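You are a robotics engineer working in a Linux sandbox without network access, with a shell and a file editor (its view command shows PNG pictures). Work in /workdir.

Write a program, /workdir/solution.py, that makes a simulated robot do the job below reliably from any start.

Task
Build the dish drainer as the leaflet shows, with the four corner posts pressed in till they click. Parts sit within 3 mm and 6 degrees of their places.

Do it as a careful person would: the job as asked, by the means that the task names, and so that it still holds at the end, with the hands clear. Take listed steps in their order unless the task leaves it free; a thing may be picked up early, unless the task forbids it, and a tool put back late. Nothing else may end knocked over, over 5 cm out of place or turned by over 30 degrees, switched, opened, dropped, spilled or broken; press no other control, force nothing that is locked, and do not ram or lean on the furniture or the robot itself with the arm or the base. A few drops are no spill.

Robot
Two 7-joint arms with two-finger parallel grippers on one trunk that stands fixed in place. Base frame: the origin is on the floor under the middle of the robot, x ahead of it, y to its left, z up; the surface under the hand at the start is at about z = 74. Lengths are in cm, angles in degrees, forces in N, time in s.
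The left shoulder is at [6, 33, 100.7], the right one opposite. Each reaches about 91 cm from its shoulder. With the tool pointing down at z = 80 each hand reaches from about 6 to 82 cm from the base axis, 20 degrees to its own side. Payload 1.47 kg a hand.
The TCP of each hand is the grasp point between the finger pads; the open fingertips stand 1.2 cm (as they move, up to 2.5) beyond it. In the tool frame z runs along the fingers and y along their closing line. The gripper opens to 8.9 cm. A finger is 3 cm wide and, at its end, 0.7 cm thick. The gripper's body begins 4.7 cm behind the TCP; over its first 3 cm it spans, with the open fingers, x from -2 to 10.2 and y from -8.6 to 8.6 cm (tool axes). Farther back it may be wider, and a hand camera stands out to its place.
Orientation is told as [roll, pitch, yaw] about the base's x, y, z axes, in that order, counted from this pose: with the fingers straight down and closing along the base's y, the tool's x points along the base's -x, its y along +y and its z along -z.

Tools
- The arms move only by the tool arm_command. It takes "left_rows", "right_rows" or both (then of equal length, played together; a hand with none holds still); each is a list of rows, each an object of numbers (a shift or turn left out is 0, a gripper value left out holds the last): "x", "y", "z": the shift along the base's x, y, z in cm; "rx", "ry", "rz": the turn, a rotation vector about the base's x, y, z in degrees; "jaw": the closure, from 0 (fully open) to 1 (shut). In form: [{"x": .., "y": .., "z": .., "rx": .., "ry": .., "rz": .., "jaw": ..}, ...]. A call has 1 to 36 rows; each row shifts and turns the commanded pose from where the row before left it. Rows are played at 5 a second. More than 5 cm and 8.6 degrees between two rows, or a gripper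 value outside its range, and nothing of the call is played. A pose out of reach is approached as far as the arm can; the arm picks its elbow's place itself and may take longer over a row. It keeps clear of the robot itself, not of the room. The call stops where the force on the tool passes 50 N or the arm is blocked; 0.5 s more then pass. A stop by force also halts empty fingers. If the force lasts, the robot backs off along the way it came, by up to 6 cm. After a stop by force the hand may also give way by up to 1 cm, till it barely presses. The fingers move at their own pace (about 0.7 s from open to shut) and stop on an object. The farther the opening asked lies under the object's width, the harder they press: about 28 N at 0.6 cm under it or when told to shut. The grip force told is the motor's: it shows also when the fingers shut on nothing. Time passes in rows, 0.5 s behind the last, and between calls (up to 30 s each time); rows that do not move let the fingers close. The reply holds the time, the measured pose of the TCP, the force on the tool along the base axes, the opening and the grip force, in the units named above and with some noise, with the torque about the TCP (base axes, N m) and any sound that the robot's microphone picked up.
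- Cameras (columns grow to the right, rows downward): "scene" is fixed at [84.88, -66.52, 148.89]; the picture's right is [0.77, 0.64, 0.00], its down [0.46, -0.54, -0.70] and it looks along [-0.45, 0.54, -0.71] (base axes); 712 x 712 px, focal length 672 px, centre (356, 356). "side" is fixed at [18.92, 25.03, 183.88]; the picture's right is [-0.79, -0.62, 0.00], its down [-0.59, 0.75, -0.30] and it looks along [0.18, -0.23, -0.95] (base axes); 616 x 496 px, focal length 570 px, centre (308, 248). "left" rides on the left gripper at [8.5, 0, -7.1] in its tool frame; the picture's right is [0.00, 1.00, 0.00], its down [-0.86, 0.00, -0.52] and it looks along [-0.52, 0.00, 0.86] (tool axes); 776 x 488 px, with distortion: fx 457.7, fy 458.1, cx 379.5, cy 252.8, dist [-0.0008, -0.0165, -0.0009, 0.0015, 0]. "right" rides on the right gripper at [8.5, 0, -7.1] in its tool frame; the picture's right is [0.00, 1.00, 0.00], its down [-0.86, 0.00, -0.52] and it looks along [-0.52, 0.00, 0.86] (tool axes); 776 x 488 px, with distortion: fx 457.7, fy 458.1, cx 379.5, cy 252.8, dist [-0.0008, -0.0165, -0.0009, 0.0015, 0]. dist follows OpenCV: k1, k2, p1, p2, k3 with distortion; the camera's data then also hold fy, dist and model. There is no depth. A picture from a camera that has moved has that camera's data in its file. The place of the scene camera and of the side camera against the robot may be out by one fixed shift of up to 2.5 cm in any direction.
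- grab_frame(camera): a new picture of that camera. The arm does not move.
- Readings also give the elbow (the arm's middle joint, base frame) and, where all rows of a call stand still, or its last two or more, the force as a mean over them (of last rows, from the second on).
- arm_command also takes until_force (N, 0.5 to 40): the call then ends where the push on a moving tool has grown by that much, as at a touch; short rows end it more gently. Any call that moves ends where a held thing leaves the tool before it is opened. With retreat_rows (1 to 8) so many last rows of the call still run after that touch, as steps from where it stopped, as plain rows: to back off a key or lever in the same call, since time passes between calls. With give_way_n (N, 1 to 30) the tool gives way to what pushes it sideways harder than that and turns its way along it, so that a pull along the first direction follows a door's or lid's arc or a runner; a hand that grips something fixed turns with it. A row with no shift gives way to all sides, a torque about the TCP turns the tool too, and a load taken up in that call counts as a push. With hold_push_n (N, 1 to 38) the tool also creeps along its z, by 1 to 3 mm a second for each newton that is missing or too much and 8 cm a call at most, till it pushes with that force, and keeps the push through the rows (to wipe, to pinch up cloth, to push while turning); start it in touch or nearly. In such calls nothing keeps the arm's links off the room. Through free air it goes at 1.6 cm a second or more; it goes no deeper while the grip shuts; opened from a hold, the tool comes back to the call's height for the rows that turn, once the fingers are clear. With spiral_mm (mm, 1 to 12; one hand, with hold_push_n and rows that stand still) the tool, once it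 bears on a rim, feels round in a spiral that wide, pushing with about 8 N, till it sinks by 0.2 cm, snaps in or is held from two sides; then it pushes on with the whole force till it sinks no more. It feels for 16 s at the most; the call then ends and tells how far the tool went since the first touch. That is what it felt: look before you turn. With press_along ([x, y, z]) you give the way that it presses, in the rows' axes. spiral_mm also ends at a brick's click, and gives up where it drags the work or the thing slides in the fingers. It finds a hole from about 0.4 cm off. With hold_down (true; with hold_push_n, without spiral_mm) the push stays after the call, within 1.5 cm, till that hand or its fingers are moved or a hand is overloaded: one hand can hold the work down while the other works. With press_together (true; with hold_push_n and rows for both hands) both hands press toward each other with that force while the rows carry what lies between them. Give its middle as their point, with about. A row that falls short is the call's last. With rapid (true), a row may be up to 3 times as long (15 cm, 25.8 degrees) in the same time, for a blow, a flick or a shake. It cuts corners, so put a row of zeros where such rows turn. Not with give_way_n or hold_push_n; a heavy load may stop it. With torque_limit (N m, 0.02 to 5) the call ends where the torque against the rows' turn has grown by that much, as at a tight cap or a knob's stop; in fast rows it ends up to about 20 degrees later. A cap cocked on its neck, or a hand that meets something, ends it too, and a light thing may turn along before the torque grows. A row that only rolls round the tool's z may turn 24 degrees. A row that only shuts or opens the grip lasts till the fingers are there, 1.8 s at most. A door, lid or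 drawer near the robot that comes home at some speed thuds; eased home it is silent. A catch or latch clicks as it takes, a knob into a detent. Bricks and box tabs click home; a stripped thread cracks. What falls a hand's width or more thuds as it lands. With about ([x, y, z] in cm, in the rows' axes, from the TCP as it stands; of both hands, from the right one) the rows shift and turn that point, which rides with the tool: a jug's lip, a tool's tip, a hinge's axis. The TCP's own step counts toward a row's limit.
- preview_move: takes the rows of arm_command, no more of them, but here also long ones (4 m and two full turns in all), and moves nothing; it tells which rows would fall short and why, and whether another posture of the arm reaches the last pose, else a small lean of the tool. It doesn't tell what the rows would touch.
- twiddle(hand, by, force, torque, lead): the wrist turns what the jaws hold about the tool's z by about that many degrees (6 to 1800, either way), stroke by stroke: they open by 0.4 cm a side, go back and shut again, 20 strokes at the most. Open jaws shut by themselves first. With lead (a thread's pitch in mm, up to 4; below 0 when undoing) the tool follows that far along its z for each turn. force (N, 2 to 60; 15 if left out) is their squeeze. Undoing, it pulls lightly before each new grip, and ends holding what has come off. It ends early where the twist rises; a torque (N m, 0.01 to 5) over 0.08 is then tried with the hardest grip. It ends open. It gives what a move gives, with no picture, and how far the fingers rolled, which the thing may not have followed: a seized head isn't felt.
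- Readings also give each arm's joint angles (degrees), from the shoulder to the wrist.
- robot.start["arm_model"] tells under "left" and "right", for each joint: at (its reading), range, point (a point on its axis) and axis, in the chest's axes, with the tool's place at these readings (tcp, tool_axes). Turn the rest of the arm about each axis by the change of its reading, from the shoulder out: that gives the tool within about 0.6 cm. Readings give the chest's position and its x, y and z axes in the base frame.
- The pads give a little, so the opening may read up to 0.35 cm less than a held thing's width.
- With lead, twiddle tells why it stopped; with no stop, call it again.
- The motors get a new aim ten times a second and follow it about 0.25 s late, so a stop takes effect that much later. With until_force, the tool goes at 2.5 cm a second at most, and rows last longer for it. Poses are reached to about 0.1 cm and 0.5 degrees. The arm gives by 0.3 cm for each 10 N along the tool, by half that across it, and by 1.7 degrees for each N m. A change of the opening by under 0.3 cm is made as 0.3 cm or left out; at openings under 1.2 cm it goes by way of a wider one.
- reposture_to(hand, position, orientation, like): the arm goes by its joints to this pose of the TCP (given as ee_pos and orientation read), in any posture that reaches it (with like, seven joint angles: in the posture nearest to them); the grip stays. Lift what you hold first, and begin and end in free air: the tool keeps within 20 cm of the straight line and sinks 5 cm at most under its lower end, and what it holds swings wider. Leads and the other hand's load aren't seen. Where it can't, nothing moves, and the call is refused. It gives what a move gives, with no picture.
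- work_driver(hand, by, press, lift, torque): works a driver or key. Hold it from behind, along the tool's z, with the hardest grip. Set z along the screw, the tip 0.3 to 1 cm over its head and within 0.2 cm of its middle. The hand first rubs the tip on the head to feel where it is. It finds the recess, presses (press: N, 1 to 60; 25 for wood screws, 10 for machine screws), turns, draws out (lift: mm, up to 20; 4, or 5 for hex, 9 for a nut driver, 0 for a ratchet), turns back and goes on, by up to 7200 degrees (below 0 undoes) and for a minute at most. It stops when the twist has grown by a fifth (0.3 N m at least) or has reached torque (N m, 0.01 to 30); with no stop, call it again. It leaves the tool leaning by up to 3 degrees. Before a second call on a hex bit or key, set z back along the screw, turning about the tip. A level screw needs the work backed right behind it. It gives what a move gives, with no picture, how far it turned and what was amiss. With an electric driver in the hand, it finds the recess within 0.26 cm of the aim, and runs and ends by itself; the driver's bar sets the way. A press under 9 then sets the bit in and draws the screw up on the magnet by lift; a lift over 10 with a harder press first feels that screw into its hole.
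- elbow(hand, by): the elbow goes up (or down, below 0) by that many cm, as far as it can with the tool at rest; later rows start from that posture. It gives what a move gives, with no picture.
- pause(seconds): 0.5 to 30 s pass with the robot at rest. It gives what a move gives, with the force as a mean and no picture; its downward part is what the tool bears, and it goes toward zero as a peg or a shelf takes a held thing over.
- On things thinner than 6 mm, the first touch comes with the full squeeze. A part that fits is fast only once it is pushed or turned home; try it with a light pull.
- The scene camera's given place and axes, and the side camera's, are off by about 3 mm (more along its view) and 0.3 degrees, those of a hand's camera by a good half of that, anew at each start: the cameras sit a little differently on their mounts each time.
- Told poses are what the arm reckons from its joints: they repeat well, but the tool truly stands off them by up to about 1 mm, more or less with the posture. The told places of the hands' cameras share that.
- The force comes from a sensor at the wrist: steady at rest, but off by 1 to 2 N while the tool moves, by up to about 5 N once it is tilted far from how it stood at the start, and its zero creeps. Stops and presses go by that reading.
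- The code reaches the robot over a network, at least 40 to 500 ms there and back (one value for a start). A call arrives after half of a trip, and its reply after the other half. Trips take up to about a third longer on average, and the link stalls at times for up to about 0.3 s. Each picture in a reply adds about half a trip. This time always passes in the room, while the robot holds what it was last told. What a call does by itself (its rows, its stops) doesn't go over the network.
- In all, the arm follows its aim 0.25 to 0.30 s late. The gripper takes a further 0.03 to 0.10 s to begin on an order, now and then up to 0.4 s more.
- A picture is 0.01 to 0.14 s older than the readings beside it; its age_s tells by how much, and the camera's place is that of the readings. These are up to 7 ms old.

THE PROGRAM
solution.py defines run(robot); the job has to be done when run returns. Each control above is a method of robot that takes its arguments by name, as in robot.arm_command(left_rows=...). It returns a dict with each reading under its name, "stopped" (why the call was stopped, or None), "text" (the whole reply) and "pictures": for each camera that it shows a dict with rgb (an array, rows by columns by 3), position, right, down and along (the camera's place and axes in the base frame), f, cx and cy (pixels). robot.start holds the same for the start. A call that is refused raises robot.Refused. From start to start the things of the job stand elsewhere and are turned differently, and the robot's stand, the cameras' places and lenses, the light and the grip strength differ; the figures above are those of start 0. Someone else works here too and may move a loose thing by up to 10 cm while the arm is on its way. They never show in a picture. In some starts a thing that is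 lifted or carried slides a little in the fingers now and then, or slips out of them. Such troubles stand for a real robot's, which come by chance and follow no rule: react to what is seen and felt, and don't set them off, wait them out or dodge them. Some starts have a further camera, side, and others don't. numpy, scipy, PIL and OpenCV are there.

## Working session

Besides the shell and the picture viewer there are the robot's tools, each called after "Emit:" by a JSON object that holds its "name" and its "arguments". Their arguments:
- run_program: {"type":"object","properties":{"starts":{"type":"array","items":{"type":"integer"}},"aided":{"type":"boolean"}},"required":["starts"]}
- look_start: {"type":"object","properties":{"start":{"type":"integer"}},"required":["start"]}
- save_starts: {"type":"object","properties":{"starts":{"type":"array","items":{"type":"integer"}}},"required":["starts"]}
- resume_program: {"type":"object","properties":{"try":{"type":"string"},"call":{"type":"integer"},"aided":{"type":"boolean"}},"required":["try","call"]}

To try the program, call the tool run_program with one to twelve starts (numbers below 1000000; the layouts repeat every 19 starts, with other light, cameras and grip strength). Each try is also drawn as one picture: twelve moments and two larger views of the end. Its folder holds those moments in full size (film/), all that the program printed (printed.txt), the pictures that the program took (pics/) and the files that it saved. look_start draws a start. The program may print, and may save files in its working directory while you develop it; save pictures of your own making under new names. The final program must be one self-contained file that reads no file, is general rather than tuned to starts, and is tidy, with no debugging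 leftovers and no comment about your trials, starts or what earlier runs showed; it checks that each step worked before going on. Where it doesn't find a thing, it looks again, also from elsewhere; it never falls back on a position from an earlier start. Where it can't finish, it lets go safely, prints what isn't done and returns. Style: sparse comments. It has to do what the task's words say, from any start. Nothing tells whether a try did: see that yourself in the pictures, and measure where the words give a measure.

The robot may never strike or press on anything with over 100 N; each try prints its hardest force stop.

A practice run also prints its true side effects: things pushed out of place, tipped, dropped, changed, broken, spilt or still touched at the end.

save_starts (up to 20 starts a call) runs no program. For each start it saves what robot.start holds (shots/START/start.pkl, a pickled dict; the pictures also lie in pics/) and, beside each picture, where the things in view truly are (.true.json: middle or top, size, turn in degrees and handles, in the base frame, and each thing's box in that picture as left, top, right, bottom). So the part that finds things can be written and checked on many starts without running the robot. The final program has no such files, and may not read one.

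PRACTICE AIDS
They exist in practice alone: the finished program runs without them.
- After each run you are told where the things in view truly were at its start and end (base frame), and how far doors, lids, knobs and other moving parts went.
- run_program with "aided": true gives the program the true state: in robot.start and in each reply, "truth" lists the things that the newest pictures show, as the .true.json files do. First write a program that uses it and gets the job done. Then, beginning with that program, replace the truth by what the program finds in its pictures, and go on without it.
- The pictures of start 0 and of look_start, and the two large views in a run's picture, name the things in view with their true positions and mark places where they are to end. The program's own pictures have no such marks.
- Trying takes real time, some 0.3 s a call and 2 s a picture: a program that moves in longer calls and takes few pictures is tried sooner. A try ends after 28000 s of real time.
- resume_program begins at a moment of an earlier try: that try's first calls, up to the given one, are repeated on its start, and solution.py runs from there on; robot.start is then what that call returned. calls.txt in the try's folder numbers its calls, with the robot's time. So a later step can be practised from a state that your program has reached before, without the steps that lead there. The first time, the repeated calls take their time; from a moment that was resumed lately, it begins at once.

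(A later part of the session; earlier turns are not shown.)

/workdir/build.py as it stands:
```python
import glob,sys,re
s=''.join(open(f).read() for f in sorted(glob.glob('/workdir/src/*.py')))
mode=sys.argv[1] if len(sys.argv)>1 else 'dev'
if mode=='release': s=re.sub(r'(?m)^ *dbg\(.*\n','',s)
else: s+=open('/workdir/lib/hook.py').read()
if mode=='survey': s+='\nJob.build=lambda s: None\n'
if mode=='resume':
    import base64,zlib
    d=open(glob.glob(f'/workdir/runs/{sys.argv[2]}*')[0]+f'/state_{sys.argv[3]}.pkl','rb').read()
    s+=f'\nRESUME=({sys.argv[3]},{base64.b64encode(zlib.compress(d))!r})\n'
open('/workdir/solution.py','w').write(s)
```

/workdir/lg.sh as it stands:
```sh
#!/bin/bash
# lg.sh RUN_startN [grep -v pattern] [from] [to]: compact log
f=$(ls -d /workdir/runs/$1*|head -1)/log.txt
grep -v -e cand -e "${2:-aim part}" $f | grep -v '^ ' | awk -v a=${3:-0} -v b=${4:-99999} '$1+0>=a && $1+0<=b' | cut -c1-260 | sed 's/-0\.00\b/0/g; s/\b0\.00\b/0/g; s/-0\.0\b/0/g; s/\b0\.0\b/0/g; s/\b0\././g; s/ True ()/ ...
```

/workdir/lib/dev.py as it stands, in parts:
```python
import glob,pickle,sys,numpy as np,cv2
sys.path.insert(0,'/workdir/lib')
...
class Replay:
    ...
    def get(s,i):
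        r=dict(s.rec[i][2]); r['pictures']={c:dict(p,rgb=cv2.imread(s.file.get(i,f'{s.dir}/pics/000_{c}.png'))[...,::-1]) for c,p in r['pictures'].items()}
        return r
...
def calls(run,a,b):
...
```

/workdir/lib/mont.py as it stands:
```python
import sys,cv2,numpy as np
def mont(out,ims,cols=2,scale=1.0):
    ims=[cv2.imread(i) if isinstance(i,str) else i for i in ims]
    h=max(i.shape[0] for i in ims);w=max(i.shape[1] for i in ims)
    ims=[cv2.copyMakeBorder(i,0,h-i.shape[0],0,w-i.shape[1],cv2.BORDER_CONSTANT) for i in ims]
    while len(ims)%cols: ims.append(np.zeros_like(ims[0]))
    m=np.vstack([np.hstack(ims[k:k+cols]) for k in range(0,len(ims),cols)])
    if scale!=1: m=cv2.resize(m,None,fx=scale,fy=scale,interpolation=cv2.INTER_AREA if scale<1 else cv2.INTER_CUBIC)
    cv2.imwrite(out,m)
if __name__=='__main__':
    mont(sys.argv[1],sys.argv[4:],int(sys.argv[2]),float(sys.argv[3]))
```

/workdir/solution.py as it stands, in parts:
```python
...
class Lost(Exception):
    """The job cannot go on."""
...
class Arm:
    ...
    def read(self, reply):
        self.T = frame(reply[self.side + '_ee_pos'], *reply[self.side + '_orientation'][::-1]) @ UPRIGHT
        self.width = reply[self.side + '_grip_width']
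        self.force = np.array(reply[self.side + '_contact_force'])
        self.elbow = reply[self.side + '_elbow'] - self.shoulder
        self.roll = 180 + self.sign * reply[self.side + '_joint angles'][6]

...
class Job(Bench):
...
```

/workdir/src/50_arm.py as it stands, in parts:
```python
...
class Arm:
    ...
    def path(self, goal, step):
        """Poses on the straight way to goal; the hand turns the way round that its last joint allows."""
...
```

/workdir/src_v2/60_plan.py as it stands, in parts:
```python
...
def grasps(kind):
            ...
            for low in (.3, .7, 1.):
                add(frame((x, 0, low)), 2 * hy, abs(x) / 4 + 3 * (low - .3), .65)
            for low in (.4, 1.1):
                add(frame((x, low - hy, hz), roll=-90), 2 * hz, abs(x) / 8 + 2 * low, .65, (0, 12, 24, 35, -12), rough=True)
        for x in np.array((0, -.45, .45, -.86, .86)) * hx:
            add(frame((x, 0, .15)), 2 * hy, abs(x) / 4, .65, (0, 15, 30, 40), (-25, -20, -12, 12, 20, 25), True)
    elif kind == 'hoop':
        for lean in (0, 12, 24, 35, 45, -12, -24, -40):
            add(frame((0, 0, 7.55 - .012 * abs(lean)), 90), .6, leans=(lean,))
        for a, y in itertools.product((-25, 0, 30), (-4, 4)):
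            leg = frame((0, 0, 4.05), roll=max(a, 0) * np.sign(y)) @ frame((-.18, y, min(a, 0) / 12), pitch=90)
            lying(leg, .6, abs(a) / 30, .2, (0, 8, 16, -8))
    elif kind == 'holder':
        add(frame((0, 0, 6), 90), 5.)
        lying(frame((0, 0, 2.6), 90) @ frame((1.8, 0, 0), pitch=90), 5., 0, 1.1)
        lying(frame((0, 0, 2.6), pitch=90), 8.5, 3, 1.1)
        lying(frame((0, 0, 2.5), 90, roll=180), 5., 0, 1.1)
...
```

```bash
cd /workdir; cat > ev.sh <<'E'
#!/bin/bash
# ev.sh RUN: the unusual events of each start
for d in /workdir/runs/$1_start*; do echo "--- $(basename $d)"; awk '/==/{k=$3" "$4} /TROUBLE|SLID|spiral|found|VIA|again|straighten|Lost|Error|BUMP|SHORT|real|GIVE|rake/{print $1,k":",substr($0,length($1)+2)}' $d/log.txt | grep -v "${2:-zzz}" | sed 's/; the commanded pose is now the measured one//; s/ it sank and bears again, or is held fro.*//; s/-0\.00\b/0/g; s/\b0\.00\b/0/g; s/-0\.0\b/0/g; s/\b0\.0\b/0/g; s/\b0\././g; s/  */ /g' | cut -c1-170; done
E
chmod +x ev.sh; ./ev.sh 012 straighten
```

```text
--- 012_start10
121 hoop left: TROUBLE stopped in row 11 (left hand): the held thing left the tool <59.97 15.65 90.35|-179.8 .1 -3.6> 0
129 hoop left: found hoop .22 <60.22 16.55 79.85|.9 .1 97.0>
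136 hoop left: found hoop .22 <60.22 16.55 79.85|.9 .1 97.0>
144 hoop left: found hoop .25 <29.84 -23.17 74.30|83.5 90.0 0>
153 hoop left: found hoop .28 <30.24 42.08 74.18|14.8 80.4 98.7>
161 hoop left: found hoop .45 <73.94 -50.05 74.48|-114.6 76.3 157.9>
203 hoop left: TROUBLE the lift was stopped <64.95 52.50 88.20|-179.4 -.1 2.5> 0
211 hoop left: found hoop .41 <64.99 52.59 76.14|-1.3 .3 91.3>
218 hoop left: found hoop .41 <64.99 52.59 76.14|-1.3 .3 91.3>
225 hoop left: found hoop .41 <64.99 52.59 76.14|-1.3 .3 91.3>
233 hoop left: found hoop .41 <64.99 52.59 76.14|-1.3 .3 91.3>
240 hoop left: found hoop .41 <64.99 52.59 76.14|-1.3 .3 91.3>
raise hoop left: ise Lost(f'no {slots[0].kind} can be gripped and brought to its place')
<run_path>.Lost: hoop left: no hoop can be gripped and brought to its place
265 hoop left: real 782.51 cpu 103.03
--- 012_start11
75 runner left: aim again .35 <53.02 6.68 74.00|0 0 -94.7>
306 rail right: spiral -.03 (-.29 -.92 -1.24) (6.00 5.80 5.30) 
395 peg right: real 1066.62 cpu 93.91
--- 012_start12
153 hoop left: SLID (.65 26) base (.85 615) (0 0) wide .78 2 <-.13 .04 .18|-.5 1.8 0>
219 divider right: TROUBLE stopped in row 4 (right hand): the held thing left the tool <56.63 -24.78 95.07|177.3 -12.1 90.1> 0
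227 divider right: found divider .38 <33.89 -5.93 74.15|90.0 0 89.3>
234 divider right: found divider .64 <77.57 -63.35 75.67|99.3 4.0 -177.3>
234 divider right: == divider right 1.52 <0 2.53 6.16|-180.0 82.0 90.0> <48.00 8.13 90.27|135.0 0 0> VIA
raise divider right: ise Lost(f'no {slots[0].kind} can be gripped and brought to its place')
<run_path>.Lost: divider right: no divider can be gripped and brought to its place
239 divider right: real 755.46 cpu 77.82
--- 012_start13
69 runner left: spiral -.03 (-.31 0 -1.23) (-4.40 4.60 7.60) 
157 hoop left: TROUBLE the lift was stopped <59.43 42.54 88.30|180.0 0 -5.9> 0
165 hoop left: found hoop .38 <59.33 42.27 76.66|-.7 7.6 82.9>
172 hoop left: found hoop .38 <59.33 42.27 76.66|-.7 7.6 82.9>
179 hoop left: found hoop .38 <59.33 42.27 76.66|-.7 7.6 82.9>
187 hoop left: found hoop .38 <59.33 42.27 76.66|-.7 7.6 82.9>
195 hoop left: found hoop .38 <59.33 42.27 76.66|-.7 7.6 82.9>
raise hoop left: ise Lost(f'a {part.kind} is not to be found')
<run_path>.Lost: hoop left: a hoop is not to be found
195 hoop left: real 653.49 cpu 81.92
--- 012_start14
61 runner left: == runner left 3.52 <0 2.62 .80|-90.0 0 180.0> <47.12 1.97 85.04|-135.0 0 0> VIA
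74 runner left: TROUBLE the runner is no longer where it was <17.81 16.62 84.72|146.2 1.4 -90.5> 3.23
118 runner left: found runner .88 <26.64 14.63 74.58|-.1 -3.5 89.3>
211 hoop left: TROUBLE stopped in row 1 (left hand): the held thing left the tool <48.81 36.83 88.50|179.8 0 -.4> 0
219 hoop left: found hoop .24 <49.77 36.59 78.12|-16.1 7.3 85.3>
227 hoop left: found hoop .24 <49.77 36.59 78.12|-16.1 7.3 85.3>
234 hoop left: found hoop .32 <50.20 39.79 76.18|-150.8 82.1 -88.8>
242 hoop left: found hoop .40 <66.23 -4.94 75.58|149.6 82.7 59.4>
253 hoop left: found hoop .40 <66.23 -4.94 75.58|149.6 82.7 59.4>
raise hoop left: ise Lost(f'a {part.kind} is not to be found')
<run_path>.Lost: hoop left: a hoop is not to be found
253 hoop left: real 678.73 cpu 93.58
--- 012_start15
60 runner left: aim again .36 <62.48 11.55 74.00|0 0 -89.7>
113 hoop left: TROUBLE stopped in row 11 (left hand): the held thing left the tool <62.43 15.88 90.46|179.9 0 .5> 0
121 hoop left: found hoop .28 <86.39 9.26 74.83|36.2 82.8 -168.6>
128 hoop left: found hoop .28 <86.39 9.26 74.83|36.2 82.8 -168.6>
136 hoop left: found hoop .36 <85.37 -4.61 75.20|25.0 84.7 -157.4>
144 hoop left: found hoop .36 <85.37 -4.61 75.20|25.0 84.7 -157.4>
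153 hoop left: found hoop .45 <51.72 -59.53 73.63|-29.1 86.3 61.5>
raise hoop left: ise Lost(f'no {slots[0].kind} can be gripped and brought to its place')
<run_path>.Lost: hoop left: no hoop can be gripped and brought to its place
217 hoop left: real 679.40 cpu 87.15
--- 012_start16
59 runner left: == runner left 3.72 <0 2.62 .80|-90.0 0 180.0> <44.52 -5.31 85.04|-135.0 0 0> VIA
77 runner left: TROUBLE stopped in row 3 (left hand): the arm was blocked (forearm on something outside) <26.10 27.49 86.15|179.7 1.3 -50.9> 3.27
82 runner left: TROUBLE stopped in row 3 (left hand): the arm was blocked (forearm on something outside) <25.77 27.56 90.66|179.8 1.9 -55.3> 8.84
89 runner left: TROUBLE stopped in row 2 (left hand): the arm was blocked (forearm on something outside) <25.43 27.17 94.72|179.4 1.7 -62.8> 8.88
95 runner left: TROUBLE stopped in row 3 (left hand): the arm was blocked (forearm on something outside) <24.85 26.57 98.05|178.9 1.2 -74.0> 8.88
raise runner left: ise Lost(f'{trouble}')
<run_path>.Lost: runner left: stopped in row 3 (left hand): the arm was blocked (forearm on something outside)
95 runner left: real 331.05 cpu 56.07
--- 012_start17
525 peg right: real 1295.97 cpu 118.50
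--- 012_start3
44 runner left: == runner left 2.24 <0 1.92 .80|-90.0 0 180.0> <48.00 -1.19 85.04|-135.0 0 0> VIA
261 divider right: spiral .05 (-.23 .06 -7.60) (.30 .10 1.00) 
432 peg right: real 1228.39 cpu 100.12
--- 012_start8
360 peg right: SLID (.62 48) base (.63 238) (.05 .01) wide .76 2 <-.14 .01 .11|.5 .2 0>
405 peg right: real 1050.05 cpu 93.61
```

```bash
cd /workdir && sed -i 's/7.55 - .012 \* abs(lean)/5.6 - .012 * abs(lean)/' src/60_plan.py && grep -n "5.6 - " src/60_plan.py && for s in 10 13 14 15 12; do echo $s $(ls runs/012_start$s | grep state | sed 's/state_//; s/.pkl//' | sort -n); done; cat >> lib/hook.py <<'E'
STOP_AFTER = None
_check = Job.check
def check(s, plan):
    global STOP_AFTER
    _check(s, plan)
    if STOP_AFTER is not None:
        STOP_AFTER -= 1
        if STOP_AFTER <= 0: raise Lost('dev stop')
Job.check = check
E
cat >> build.py <<'E'
for extra in sys.argv[4:] if mode=='resume' else sys.argv[2:]: open('/workdir/solution.py','a').write('\n'+(open(extra).read() if extra.endswith('.py') else extra)+'\n')
E
grep "==" runs/012_start15/log.txt | cut -c1-60 | head -6
```

```text
71:            add(frame((0, 0, 5.6 - .012 * abs(lean)), 90), .6, leans=(lean,))
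10 28 46 63 97 113 161 179 196 240 246 265
13 29 53 72 89 116 150
14 30 61 118 140 169 187 203
15 30 47 73 89 105 153 180 198 217
12 31 50 67 84 101 118 144 171 188 211 234 239
30 == runner left 0.00 <0.00 0.00 2.81|180.0 0.0 180.0> <-3.
47 == runner left 0.06 <0.00 0.00 2.81|180.0 0.0 180.0> <-3.
73 == hoop left 0.00 <0.00 0.00 10.06|180.0 0.0 -90.0> <-9.4
89 == hoop left 0.00 <0.00 0.00 10.06|180.0 0.0 -90.0> <-6.9
105 == hoop left 0.00 <0.00 0.00 10.06|180.0 0.0 -90.0> <-4.
153 == hoop left 0.00 <0.00 0.00 10.06|180.0 0.0 -90.0> <-4.
```

```bash
cd /workdir && python build.py resume 012_start15 105 "STOP_AFTER=4" "Job.find=lambda *a:1/0" && tail -c 200 solution.py
```

```text
c6WLKIxs3iRMH4ZmLURx0wTuEIR+BmHYywgKwVc5pOXMNcgDQFqFjUfieEwDNhxK9XEdZ10qMe1T0Z0GoBgRQ6beshO16uElqH08GO5F9iOvFChqQh0GP4RpMZV9gs/6iCTdh0j+iBThmfjSD5Zarv/FxMUOD8=')

STOP_AFTER=4

Job.find=lambda *a:1/0
```

Emit:
{"name": "resume_program", "arguments": {"try": "012_start15", "call": 105}}

```text
start 15: the program ran to its end; ended at 359 s after 67 calls; force stops 0; side effects: none; picture: runs/013_start15/film.png
truly, at the start (base frame, cm): drainer base middle [62.6, 11.5, 75.2], turned -89.0 degrees; hoop runner middle [65.2, 60.9, 74.8], turned -29.0 degrees; hoop runner middle [41.2, 24.9, 75.5], turned 93.0 degrees; plate hoop middle [63.2, 50.8, 79.4], turned -91.0 degrees; plate hoop middle [63.2, 46.7, 79.4], turned -91.0 degrees; plate hoop middle [63.1, 42.6, 79.4], turned -91.0 degrees; plate hoop middle [63.0, 38.5, 79.4], turned -91.0 degrees; plate hoop middle [62.9, 34.4, 79.4], turned -91.0 degrees; plate hoop middle [62.9, 30.3, 79.4], turned -91.0 degrees; side rail middle [58.5, -32.4, 75.7], turned 0.0 degrees; side rail middle [58.5, -27.6, 75.7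], turned 0.0 degrees; cup peg middle [48.0, -14.7, 78.6], turned -90.0 degrees; cup peg middle [55.0, -14.7, 78.6], turned -90.0 degrees; cup peg middle [62.0, -14.7, 78.6], turned -90.0 degrees; cup peg middle [69.0, -14.7, 78.6], turned -90.0 degrees; cutlery holder middle [76.0, -23.3, 78.2], turned -1.0 degrees
truly, at the end (base frame, cm): drainer base middle [62.6, 11.5, 75.2], turned -89.0 degrees; hoop runner middle [58.5, 14.6, 75.5], turned -89.0 degrees; hoop runner middle [66.6, 14.7, 75.5], turned 91.0 degrees; plate hoop middle [62.6, 8.4, 78.9], turned -90.0 degrees; plate hoop middle [62.6, 10.9, 78.9], turned -89.0 degrees; plate hoop middle [62.6, 13.4, 78.9], turned -89.0 degrees; plate hoop middle [62.5, 16.1, 78.9], turned -90.0 degrees; plate hoop middle [62.5, 18.4, 78.9], turned -89.0 degrees; plate hoop middle [62.5, 20.9, 78.9], turned -90.0 degrees; side rail middle [58.5, -32.4, 75.7], turned 0.0 degrees; side rail middle [58.5, -27.6, 75.7], turned 0.0 degrees; cup peg middle [48.0, -14.7, 78.6], turned -90.0 degrees; cup peg middle [55.0, -14.7, 78.6], turned -90.0 degrees; cup peg middle [62.0, -14.7, 78.6], turned -90.0 degrees; cup peg middle [69.0, -14.7, 78.6], turned -90.0 degrees; cutlery holder middle [76.0, -23.3, 78.2], turned -1.0 degrees
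^^^^^^^^^^^^^^^^^^^^^^^^^^^^^^^^^^^^^^^^^^^^^^^^^^^^^^
  File "solution.py", line 1491, in step
    self.check(plan)
    ~~~~~~~~~~^^^^^^
  File "solution.py", line 1601, in check
    if STOP_AFTER <= 0: raise Lost('dev stop')
                        ^^^^^^^^^^^^^^^^^^^^^^
<run_path>.Lost: dev stop
```

```bash
cd /workdir && ./lg.sh 013_start15 zzz | cut -c1-700;  ./lg.sh 012_start15 zzz 105 114 | cut -c1-700; python - <<'E'
import sys; sys.path.insert(0,'lib')
from dev import *
calls('012_start15',110,114); calls('013_start15',5,12)
E
```

```text
105 == hoop left 0 <0 0 8.11|180.0 0 -90.0> <-4.45 0 .72|0 0 0> direct; pre hoop (.78 67) moved <-.02 .03 0|0 0 -.2> local <8.00 -2.05 1.20|0 0 89.9>; grip .56 (-.20 .30 0) <-.06 .06 .07|-.1 0 0>; aim part (.68 50) base (.78 382) (-.01 0) wide .69 2 <0 0 0|-.2 0 0>; aim part (.70 50) base (.67 274) (.01 -.01) wide .73 2 <-.02 0 0|-.2 0 0>; down 0 miss (-.15 -.03) short -.37 (.10 .20 .80) True; check hoop .60 71 <-.01 0 0|0 .1 -.2>;
122 == hoop left 0 <0 0 8.11|180.0 0 -90.0> <-1.95 0 .72|0 0 0> direct; pre hoop (.77 67) moved <.04 -.02 0|0 -.1 -.2> local <8.00 2.05 1.20|0 -.1 89.9>; grip .56 (.10 .20 0) <-.06 -.01 .01|.1 -.1 -.3>; aim part (.72 50) base (.81 408) (-.04 0) wide .74 2 <-.02 .01 0|.4 0 -.1>; aim part (.74 50) base (.72 332) (.02 .01) wide .76 2 <-.03 0 0|.4 0 0>; down 0 miss (.06 0) short -.02 (.20 .30 .50) True; check hoop .57 72 <-.01 0 0|0 0 0>;
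139 == hoop left 0 <0 0 8.11|180.0 0 -90.0> <.55 0 .72|0 0 0> direct; pre hoop (.79 67) moved <-.03 .01 0|0 -.1 -.1> local <8.00 6.15 1.20|0 -.1 89.9>; grip .56 (.10 .40 0) <.05 -.04 -.01|.1 -.2 -.1>; aim part (.74 50) base (.79 420) (.02 -.01) wide .78 2 <-.02 .01 0|.4 0 -.1>; aim part (.73 50) base (.79 341) (-.02 .01) wide .77 2 <-.03 0 0|.4 0 0>; down 0 miss (-.04 .01) short -.01 (-.10 .20 .40) True; check hoop .61 74 <-.04 .01 0|0 -.1 .2>;
155 == hoop left 0 <0 0 8.11|180.0 0 -90.0> <3.05 0 .72|0 0 0> direct; pre hoop (.79 70) moved <0 .02 0|0 -.1 -.2> local <8.00 10.25 1.20|0 -.1 89.8>; grip .56 (.20 .50 -.10) <-.03 .01 .03|-.1 0 .1>; aim part (.72 50) base (.83 397) (.01 .03) wide .77 2 <-.03 0 0|.2 0 0>; aim part (.76 50) base (.79 329) (-.02 -.03) wide .78 2 <-.04 0 0|.1 0 0>; down 0 miss (0 -.10) short -.01 (.20 .60 .20) True; check hoop .63 80 <0 .01 0|0 -.2 .2>; Traceback (most recent call last):; dev stop;; real 160.95 cpu 7.77;
 check hoop .61 72 <0 0 0|0 -.3 .2>;
105 == hoop left 0 <0 0 10.06|180.0 0 -90.0> <-4.45 0 .72|0 0 0> direct; pre hoop (.79 69) moved <-.01 .03 0|0 -.1 -.1> local <8.00 -2.05 1.20|0 -.1 89.9>; grip .60 (0 .20 0) <-.03 .05 -.05|0 -.1 0>;
113 TROUBLE stopped in row 11 (left hand): the held thing left the tool; the commanded pose is now the measured one <62.43 15.88 90.46|179.9 0 .5> 0;
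110 l arm_c {'until_force': 6} 4 0.0 0.0 -4.0 0.0 0.0 0.0 [62.94, 38.42, 85.28] [0.0, 0.3, -0.2] 2.28  
111 l arm_c  1 jaw 1.00 [62.93, 38.42, 85.31] [0.0, 0.2, 0.0] 0.6  
112 l arm_c  3 0.0 0.0 3.0 0.0 0.0 0.0 [63.0, 38.4, 88.28] [0.0, 0.3, -0.4] 0.6  
113 l arm_c  11 -0.5 -22.5 2.2 -0.1 -0.0 1.8 [62.43, 15.88, 90.46] [0.2, 0.4, 0.0] 0.0 stopped in row 11 (left hand): the held thing left the tool; the commanded pose is now the 
114 l arm_c  2 0.0 0.0 4.0 0.0 0.0 0.0 [62.41, 15.89, 94.43] [0.1, 0.4, -0.5] 0.0  thud, thud[ WARN:0@1.123] global loadsave.cpp:275 findDecoder imread_('/workdir/runs/013_start15/pics/000_left.png'): can't open/read file: check file path/integrity
Traceback (most recent call last):
  File "<stdin>", line 3, in <module>
  File "/workdir/lib/dev.py", line 80, in calls
    r=Replay(run)
  File "/workdir/lib/dev.py", line 35, in __init__
    NCALL[0]=0; s.start=s.get(0)
                        ~~~~~^^^
  File "/workdir/lib/dev.py", line 37, in get
    r=dict(s.rec[i][2]); r['pictures']={c:dict(p,rgb=cv2.imread(s.file.get(i,f'{s.dir}/pics/000_{c}.png'))[...,::-1]) for c,p in r['pictures'].items()}
                                                     ~~~~~~~~~~~~~~~~~~~~~~~~~~~~~~~~~~~~~~~~~~~~~~~~~~~~~^^^^^^^^^^
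TypeError: 'NoneType' object is not subscriptable
```

```bash
cd /workdir && python - <<'E'
s=open('lib/dev.py').read()
s=s.replace("r['pictures']={c:dict(p,rgb=cv2.imread(s.file.get(i,f'{s.dir}/pics/000_{c}.png'))[...,::-1]) for c,p in r['pictures'].items()}","r['pictures']={c:dict(p,rgb=cv2.imread(f)[...,::-1]) for c,p in r['pictures'].items() if os.path.exists(f:=s.file.get(i,f'{s.dir}/pics/000_{c}.png'))}").replace('import glob,','import os,glob,')
open('lib/dev.py','w').write(s)
E
python - <<'E'
import sys; sys.path.insert(0,'lib')
from dev import *
calls('013_start15',5,16)
E
python build.py resume 012_start13 150 "STOP_AFTER=3" "Job.find=lambda *a:1/0"
```

```text
110 l arm_c {'until_force': 6} 4 0.0 0.0 -4.0 0.0 0.0 0.0 [62.9, 38.42, 83.22] [0.1, 0.3, -0.1] 2.28  
111 l arm_c  1 jaw 1.00 [62.9, 38.42, 83.24] [-0.2, 0.3, 0.0] 0.56  
112 l arm_c  3 0.0 0.0 3.0 0.0 0.0 0.0 [62.9, 38.42, 86.28] [0.0, 0.4, -0.5] 0.56  
113 l arm_c  11 -0.5 -22.5 2.1 0.1 0.0 1.9 [62.36, 15.96, 88.34] [-0.2, 0.3, -0.7] 0.56  
114 look 134_left.png
115 l arm_c  2 0.1 0.0 -3.5 0.0 0.0 0.0 [62.56, 15.91, 84.84] [0.2, 0.3, -0.2] 0.56  
116 look 141_left.png
117 l arm_c  1 -0.1 0.0 0.0 0.0 0.0 0.0 [62.43, 15.94, 84.86] [0.1, 0.3, -0.4] 0.56  
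118 l arm_c {'until_force': 6} 13 0.0 0.0 -3.1 0.0 0.0 0.0 [62.48, 15.92, 82.39] [0.1, 0.2, 0.8] 0.56 stopped in row 13 (left hand): the force on the tool changed by as much as was asked; the  
119 l arm_c  1 jaw 0.84 [62.39, 15.93, 82.35] [0.1, 0.2, -0.2] 1.4  
120 l arm_c  1 jaw 0.90 [62.39, 15.95, 82.36] [0.1, 0.3, -0.2] 0.8  
121 l arm_c  4 0.0 0.0 6.0 0.0 0.0 0.0 [62.38, 15.95, 88.36] [0.1, 0.2, -0.5] 0.8  
```

Emit:
{"name": "resume_program", "arguments": {"try": "012_start13", "call": 150}}

```text
start 13: the program ran to its end; ended at 693 s after 144 calls; force stops 0; side effects: none; picture: runs/014_start13/film.png
truly, at the start (base frame, cm): drainer base middle [58.3, 10.2, 75.2], turned -89.0 degrees; hoop runner middle [51.4, 51.7, 75.8], turned -100.0 degrees; hoop runner middle [37.6, 37.1, 75.8], turned 57.0 degrees; plate hoop middle [60.2, 50.7, 79.4], turned -96.0 degrees; plate hoop middle [59.8, 46.6, 79.4], turned -96.0 degrees; plate hoop middle [59.4, 42.5, 79.4], turned -96.0 degrees; plate hoop middle [59.0, 38.5, 79.4], turned -96.0 degrees; plate hoop middle [58.6, 34.4, 79.4], turned -96.0 degrees; plate hoop middle [58.2, 30.3, 79.4], turned -96.0 degrees; side rail middle [54.9, -31.8, 75.7], turned 0.0 degrees; side rail middle [54.9, -27.0, 75.7], turned 0.0 degrees; cup peg middle [44.5, -14.1, 78.6], turned -90.0 degrees; cup peg middle [51.5, -14.1, 78.6], turned -90.0 degrees; cup peg middle [58.5, -14.1, 78.6], turned -90.0 degrees; cup peg middle [65.5, -14.1, 78.6], turned -90.0 degrees; cutlery holder middle [62.5, -20.9, 79.2], turned 104.0 degrees
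truly, at the end (base frame, cm): drainer base middle [57.9, 10.1, 75.2], turned -89.0 degrees; hoop runner middle [53.9, 13.3, 75.5], turned 91.0 degrees; hoop runner middle [61.9, 13.4, 75.5], turned -89.0 degrees; plate hoop middle [57.9, 34.5, 79.4], turned -96.0 degrees; plate hoop middle [57.9, 9.9, 78.9], turned -89.0 degrees; plate hoop middle [57.4, 30.5, 79.4], turned -96.0 degrees; plate hoop middle [57.9, 14.3, 78.9], turned -89.0 degrees; plate hoop middle [57.8, 17.1, 78.9], turned -89.0 degrees; plate hoop middle [57.8, 19.6, 78.9], turned -89.0 degrees; side rail middle [54.9, -31.8, 75.7], turned 0.0 degrees; side rail middle [54.9, -27.0, 75.7], turned 0.0 degrees; cup peg middle [44.5, -14.1, 78.6], turned -90.0 degrees; cup peg middle [51.5, -14.1, 78.6], turned -90.0 degrees; cup peg middle [58.5, -14.1, 78.6], turned -90.0 degrees; cup peg middle [65.5, -14.1, 78.6], turned -90.0 degrees; cutlery holder middle [62.5, -20.9, 79.2], turned 104.0 degrees
 1479, in step
    self.recover(self.plan)
    ~~~~~~~~~~~~^^^^^^^^^^^
  File "solution.py", line 1468, in recover
    self.find(part, arm)
    ~~~~~~~~~^^^^^^^^^^^
  File "solution.py", line 1608, in <lambda>
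    Job.find=lambda *a:1/0
                       ~^~
ZeroDivisionError: division by zero
```

```bash
cd /workdir && ./lg.sh 014_start13 zzz | cut -c1-800; python build.py resume 012_start10 113 "STOP_AFTER=8" "Job.find=lambda *a:1/0"
```

```text
150 == hoop left 0 <0 0 8.11|180.0 0 -90.0> <-1.95 0 .72|0 0 0> direct; pre hoop (.80 74) moved <-.03 .04 0|0 0 -.2> local <8.00 2.05 1.20|0 0 89.8>; grip .56 (-.20 0 .20) <-.07 0 -.02|-.3 -.1 -.2>; aim part (.63 50) base (.82 389) (0 .02) wide .66 2 <-.01 0 0|-.1 0 0>; aim part (.72 50) base (.75 342) (-.04 -.03) wide .75 2 <-.01 0 0|-.1 0 0>; down 0 miss (-.06 .02) short 1.31 (.30 0 .70) True; spiral 1.15 (-.06 .16 -.16) (1.00 -.40 7.80); aim part (.74 50) base (.73 331) (-.13 .02) wide .78 2 <-.02 .02 0|.7 0 -.2>; down 1 miss (.05 .03) short 1.16 (-.60 -.20 .50) True; spiral 1.07 (.03 .09 -.09) (-5.40 .40 9.10); aim part (.75 50) base (.72 332) (.11 0) wide .78 2 <-.02 .02 0|.7 0 -.2>; down 2 miss (.03 0) short 1.06 (-.20 -.40 0) True; spiral .95 (.13 .06 -.11) (-5.60 .10 8.70); aim par
182 TROUBLE the hoop would not go in <57.98 12.19 84.34|-179.2 0 1.1> .56; aim part (.64 50) base (.72 212) (.08 .03) wide .69 2 <.02 .01 0|.3 0 0>; aim part (.63 50) base (.79 154) (-.02 .03) wide .71 2 <.02 0 0|.1 0 0>; down 0 miss (-.07 .06) short .87 (.20 -.10 .50) True; spiral .72 (.13 .22 -.15) (-4.20 -.10 9.40); SLID (.43 50) base (.77 157) (-.02 -.08) wide .72 2 <.18 .02 -.09|2.1 -1.5 -.3>; aim part (.70 50) base (.76 163) (-.02 -.01) wide .72 2 <.02 -.02 0|-.6 0 .2>; down 1 miss (.15 .05) short .65 (-.50 -.30 .70) True; spiral .48 (-.04 .08 -.17) (3.00 -2.80 6.00); aim part (.69 50) base (.79 162) (-.18 .10) wide .73 2 <.01 -.01 0|-.4 0 .1>; aim part (.67 50) base (.78 161) (0 -.01) wide .72 2 <.01 -.01 0|-.5 0 .1>; down 2 miss (.07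 .03) short .54 (-.40 -.40 .80) True; spiral .38 
216 == hoop left 0 <0 0 8.11|180.0 0 -90.0> <.55 0 .72|0 0 0> direct; pre hoop (.83 76) moved <-.02 .14 0|0 -.1 .5> local <8.00 6.14 1.20|0 -.1 90.3>; grip .56 (-.30 -.10 .10) <-.07 .04 0|-.1 .4 0>; aim part (.79 50) base (.82 436) (.02 0) wide .82 2 <-.03 .02 0|-.1 0 -.2>; aim part (.71 50) base (.79 334) (-.01 -.03) wide .75 2 <-.03 .02 0|0 0 -.1>; down 0 miss (.09 -.08) short -.26 (-.60 -.20 .50) True; check hoop .61 81 <-.01 0 0|0 2.3 .1>; check hoop .56 84 <0 .01 0|0 2.2 .2>; straighten <-.01 .03 -.03|0 0 -.2> .80; check hoop .69 75 <0 .01 0|0 -1.8 0>;
243 == hoop left 0 <0 0 8.11|180.0 0 -90.0> <3.05 0 .72|0 0 0> direct; pre hoop (.83 68) moved <-.01 .04 0|0 0 .4> local <8.00 10.25 1.20|0 0 90.3>; grip .56 (-.70 -.20 .10) <-.01 0 -.06|-.1 -.2 .1>; aim part (.64 50) base (.86 412) (.03 0) wide .69 2 <-.01 .01 0|.1 0 -.1>; aim part (.74 50) base (.83 337) (-.01 .02) wide .78 2 <-.02 0 0|.2 0 -.1>; down 0 miss (-.07 .05) short 1.27 (-.10 .10 1.20) True; spiral 1.15 (.02 .08 -.12) (-3.50 .70 8.90); aim part (.76 50) base (.82 338) (-.04 -.03) wide .79 2 <-.02 0 0|0 0 0>; down 1 miss (-.04 -.04) short 1.16 (-.70 -.10 .60) True; spiral 1.01 (-.02 .18 -.15) (-2.50 -.90 8.80); aim part (.77 50) base (.86 335) (.04 .01) wide .80 2 <-.02 .02 0|1.1 0 -.2>; aim part (.76 50) base (.83 339) (-.03 .02) wide .80 2 <-.02 .02 0|1.0 0 -.2>; down 2 miss (
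279 TROUBLE the hoop would not go in <58.04 7.25 84.41|179.9 0 .5> .56; aim part (.74 50) base (.71 243) (.11 .03) wide .75 2 <0 .02 0|.1 0 -.2>; aim part (.76 50) base (.64 186) (.02 .19) wide .80 2 <0 .02 0|.1 0 -.1>; down 0 miss (.04 .28) short 2.28 (-.20 .20 1.00) True; spiral .07 (-.18 -.20 -2.21) (-.80 .10 .50) it sank and bears again, or is held from;
289 == hoop left .30 <0 .29 8.22|180.0 -12.0 -90.0> <-1.95 0 .72|0 0 0> direct; pre hoop (.28 54) moved <-.17 .10 0|0 1.0 .4> local <8.00 -10.23 1.20|0 1.0 90.5>;
292 TROUBLE the hoop is no longer where it was <57.33 30.65 88.44|179.9 -12.0 -6.2> 2.28; Traceback (most recent call last):; division by zero;; real 800.77 cpu 8.86;
```

Emit:
{"name": "resume_program", "arguments": {"try": "012_start10", "call": 113}}

```text
start 10: the program ran to its end; ended at 537 s after 126 calls; force stops 0; side effects: none; picture: runs/015_start10/film.png
truly, at the start (base frame, cm): drainer base middle [59.6, 11.1, 75.2], turned -94.0 degrees; hoop runner middle [63.3, 58.7, 74.8], turned -3.0 degrees; hoop runner middle [44.1, 45.9, 75.8], turned -110.0 degrees; plate hoop middle [65.0, 52.3, 79.4], turned -88.0 degrees; plate hoop middle [65.2, 48.3, 79.4], turned -88.0 degrees; plate hoop middle [65.3, 44.2, 79.4], turned -88.0 degrees; plate hoop middle [65.5, 40.1, 79.4], turned -88.0 degrees; plate hoop middle [65.6, 36.0, 79.4], turned -88.0 degrees; plate hoop middle [65.8, 31.9, 79.4], turned -88.0 degrees; side rail middle [58.0, -32.9, 75.7], turned -5.0 degrees; side rail middle [58.5, -28.1, 75.7], turned -5.0 degrees; cup peg middle [49.3, -14.2, 78.6], turned -95.0 degrees; cup peg middle [56.2, -14.9, 78.6], turned -95.0 degrees; cup peg middle [63.2, -15.6, 78.6], turned -95.0 degrees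; cup peg middle [70.2, -16.2, 78.6], turned -95.0 degrees; cutlery holder middle [65.1, -22.3, 79.2], turned -95.0 degrees
truly, at the end (base frame, cm): drainer base middle [58.7, 11.3, 75.2], turned -96.0 degrees; hoop runner middle [63.0, 14.1, 75.5], turned -96.0 degrees; hoop runner middle [55.0, 14.8, 75.5], turned 84.0 degrees; plate hoop middle [65.6, 31.9, 79.4], turned -87.0 degrees; plate hoop middle [58.7, 10.7, 78.9], turned -95.0 degrees; plate hoop middle [58.9, 13.2, 78.9], turned -95.0 degrees; plate hoop middle [59.2, 16.0, 78.9], turned -95.0 degrees; plate hoop middle [59.4, 18.2, 78.9], turned -96.0 degrees; plate hoop middle [59.6, 20.4, 78.9], turned -95.0 degrees; side rail middle [58.0, -32.9, 75.7], turned -5.0 degrees; side rail middle [58.5, -28.1, 75.7], turned -5.0 degrees; cup peg middle [49.3, -14.2, 78.6], turned -95.0 degrees; cup peg middle [56.2, -14.9, 78.6], turned -95.0 degrees; cup peg middle [63.2, -15.6, 78.6], turned -95.0 degrees; cup peg middle [70.2, -16.2, 78.6], turned -95.0 degrees; cutlery holder middle [65.1, -22.3, 79.2], turned -95.0 degrees
 1479, in step
    self.recover(self.plan)
    ~~~~~~~~~~~~^^^^^^^^^^^
  File "solution.py", line 1468, in recover
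    self.find(part, arm)
    ~~~~~~~~~^^^^^^^^^^^
  File "solution.py", line 1608, in <lambda>
    Job.find=lambda *a:1/0
                       ~^~
ZeroDivisionError: division by zero
```

```bash
cd /workdir && ./lg.sh 015_start10 zzz | cut -c1-800
```

```text
113 == hoop left 0 <0 0 8.11|180.0 0 -90.0> <-4.45 0 .72|0 0 0> direct; pre hoop (.75 78) moved <-.04 -.04 0|0 -.1 -.1> local <8.00 -2.06 1.20|0 -.1 89.9>; grip .55 (-.20 -.20 -.10) <-.09 .09 -.04|0 .1 -.1>; aim part (.64 50) base (.80 385) (0 -.01) wide .69 2 <0 0 0|-.4 0 0>; aim part (.56 50) base (.67 303) (-.03 .01) wide .63 2 <-.01 0 0|-.4 0 .1>; down 0 miss (-.07 .03) short -1.02 (-.30 -.10 -.30) False; check hoop .57 66 <.02 0 0|0 .5 .1>;
130 == hoop left 0 <0 0 8.11|180.0 0 -90.0> <-1.95 0 .72|0 0 0> direct; pre hoop (.76 78) moved <.02 .04 0|0 -.2 -.1> local <8.00 2.05 1.20|0 -.2 89.9>; grip .55 (.70 .10 .10) <-.01 .01 -.03|.2 .2 .1>; aim part (.75 50) base (.80 411) (0 -.05) wide .77 2 <-.01 0 0|.5 0 -.1>; aim part (.72 50) base (.76 325) (-.01 .01) wide .75 2 <-.03 0 0|.5 0 0>; down 0 miss (-.08 .08) short -.03 (-.10 -.20 .40) True; check hoop .60 84 <0 0 0|0 .3 .1>;
147 == hoop left 0 <0 0 8.11|180.0 0 -90.0> <.55 0 .72|0 0 0> direct; pre hoop (.79 78) moved <.01 0 0|0 -.2 -.2> local <8.00 6.15 1.20|0 -.2 89.8>; grip .55 (-.20 .10 .10) <-.06 .04 .05|-.2 .3 -.1>; aim part (.77 50) base (.78 410) (0 -.01) wide .81 2 <-.03 -.01 0|-.1 0 .1>; aim part (.74 50) base (.76 337) (-.01 -.02) wide .77 2 <-.03 -.01 0|-.1 0 .1>; down 0 miss (-.04 -.14) short -.02 (-.20 .10 .80) True; check hoop .54 84 <-.01 0 0|0 .4 .1>;
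164 == hoop left 0 <0 0 8.11|180.0 0 -90.0> <3.05 0 .72|0 0 0> direct; pre hoop (.76 71) moved <0 -.03 0|0 -.3 -.2> local <8.00 10.25 1.20|0 -.3 89.8>; grip .55 (-.20 0 .30) <-.05 0 .06|-.2 -.1 .2>; aim part (.69 50) base (.80 403) (-.01 -.04) wide .73 2 <-.02 -.02 0|.1 0 .1>; aim part (.71 50) base (.83 328) (-.02 .01) wide .74 2 <-.02 -.03 0|.2 0 .1>; down 0 miss (-.04 .02) short 1.18 (.10 -.20 .30) True; spiral 1.09 (-.24 -.05 -.09) (4.80 -1.20 5.00); aim part (.74 50) base (.81 325) (-.30 .01) wide .77 2 <-.01 -.03 0|-.1 0 .2>; aim part (.73 50) base (.83 329) (-.01 -.01) wide .75 2 <-.02 -.03 0|0 0 .2>; down 1 miss (-.02 .06) short 1.07 (0 .20 .40) True; spiral .98 (-.08 .25 -.09) (1.30 -1.00 8.80); aim part (.72 50) base (.81 325) (-.12 .06) wide .78 2 <-.02 -.02 0|.6 0 .1>; aim part
201 TROUBLE the hoop would not go in <58.43 8.39 84.23|-178.9 -.1 -3.8> .55; SLID (.59 50) base (.75 210) (-.07 -.01) wide .74 2 <.23 0 -.08|.3 -2.4 0>; aim part (.74 48) base (.72 151) (0 -.01) wide .74 2 <-.01 0 0|.3 0 0>; aim part (.72 48) base (.74 153) (0 -.01) wide .72 2 <.01 0 0|.7 0 0>; down 0 miss (-.12 .06) short 2.85 (-.30 .20 .20) True; spiral .61 (-.40 .04 -2.24) (-.50 .30 .90) it sank and bears again, or is held from; aim part (.70 48) base (.74 156) (-.04 .03) wide .72 2 <-.01 0 0|.4 0 0>; down 1 miss (-.06 -.06) short .67 (.10 .20 .30) True; spiral .51 (-.06 -.07 -.16) (4.80 -.10 5.20); aim part (.61 48) base (.70 159) (-.25 -.04) wide .70 2 <0 .01 0|.3 0 -.2>; aim part (.66 48) base (.75 147) (0 0) wide .70 2 <0 0 0|.5 0 0>; down 2 miss (-.06 .18) short .51 (-.60 .10 .70) 
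234 == hoop left .30 <0 .29 8.22|180.0 -12.0 -90.0> <3.05 0 .72|0 0 0> direct; pre hoop (.25 54) moved <-.06 -.23 0|0 .6 .6> local <8.00 -10.23 1.20|0 .6 90.3>;
237 TROUBLE the hoop is no longer where it was <65.35 31.94 88.45|179.9 -11.8 3.0> 2.29; Traceback (most recent call last):; division by zero;; real 450.24 cpu 8.00;
```

```bash
cd /workdir && python - <<'E'
import sys; sys.path.insert(0,'lib')
from dev import *
def pics(run,cs):
    r=Replay(run); c0=r.rec[0][3]
    return [r.file[i] for i in sorted(r.file) if r.rec[i][3] in cs]
calls('015_start10',5,16)
a=pics('014_start13',range(157,163))[:2]; b=pics('015_start10',range(120,126))[:2]; c=pics('015_start10',range(137,143))[:2]
print(a,b,c)
mont('v/a.png',[cv2.imread(f)[:,200:560] for f in a+b+c],6,.8)
E
```

```text
118 l arm_c {'until_force': 6} 4 0.0 0.0 -4.0 0.0 0.0 0.0 [65.47, 40.11, 83.34] [-0.3, -0.1, 0.0] 2.29  
119 l arm_c  1 jaw 1.00 [65.46, 40.11, 83.35] [-0.2, -0.2, -0.1] 0.55  
120 l arm_c  3 0.0 0.0 3.0 0.0 0.0 0.0 [65.46, 40.15, 86.3] [0.0, -0.2, -0.3] 0.55  
121 l arm_c  11 -5.5 -24.4 2.2 -0.2 -0.0 -6.5 [59.94, 15.78, 88.47] [-0.3, -0.2, -0.1] 0.53  
122 look 140_left.png
123 l arm_c  2 0.0 -0.1 -3.5 -0.3 -0.1 -0.3 [59.95, 15.67, 84.99] [-0.2, -0.1, -0.3] 0.53  
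124 look 146_left.png
125 l arm_c  1 -0.1 0.0 0.0 0.0 0.0 0.0 [59.88, 15.63, 85.01] [-0.2, 0.0, 0.0] 0.53  
126 l arm_c {'until_force': 6} 13 0.0 0.0 -3.1 0.0 0.0 0.0 [59.88, 15.65, 81.85] [-0.3, -0.1, -0.3] 0.53  
127 l arm_c  1 jaw 0.84 [59.89, 15.65, 81.88] [-0.2, -0.1, 0.1] 1.41  
128 l arm_c  1 jaw 0.90 [59.89, 15.65, 81.88] [-0.3, -0.1, 0.1] 0.79  
129 l arm_c  4 0.0 0.0 6.0 0.0 0.0 0.0 [59.89, 15.6, 87.91] [-0.1, -0.2, -0.4] 0.79  
['/workdir/runs/014_start13/pics/180_left.png', '/workdir/runs/014_start13/pics/186_left.png'] ['/workdir/runs/015_start10/pics/140_left.png', '/workdir/runs/015_start10/pics/146_left.png'] ['/workdir/runs/015_start10/pics/158_left.png', '/workdir/runs/015_start10/pics/165_left.png']
```

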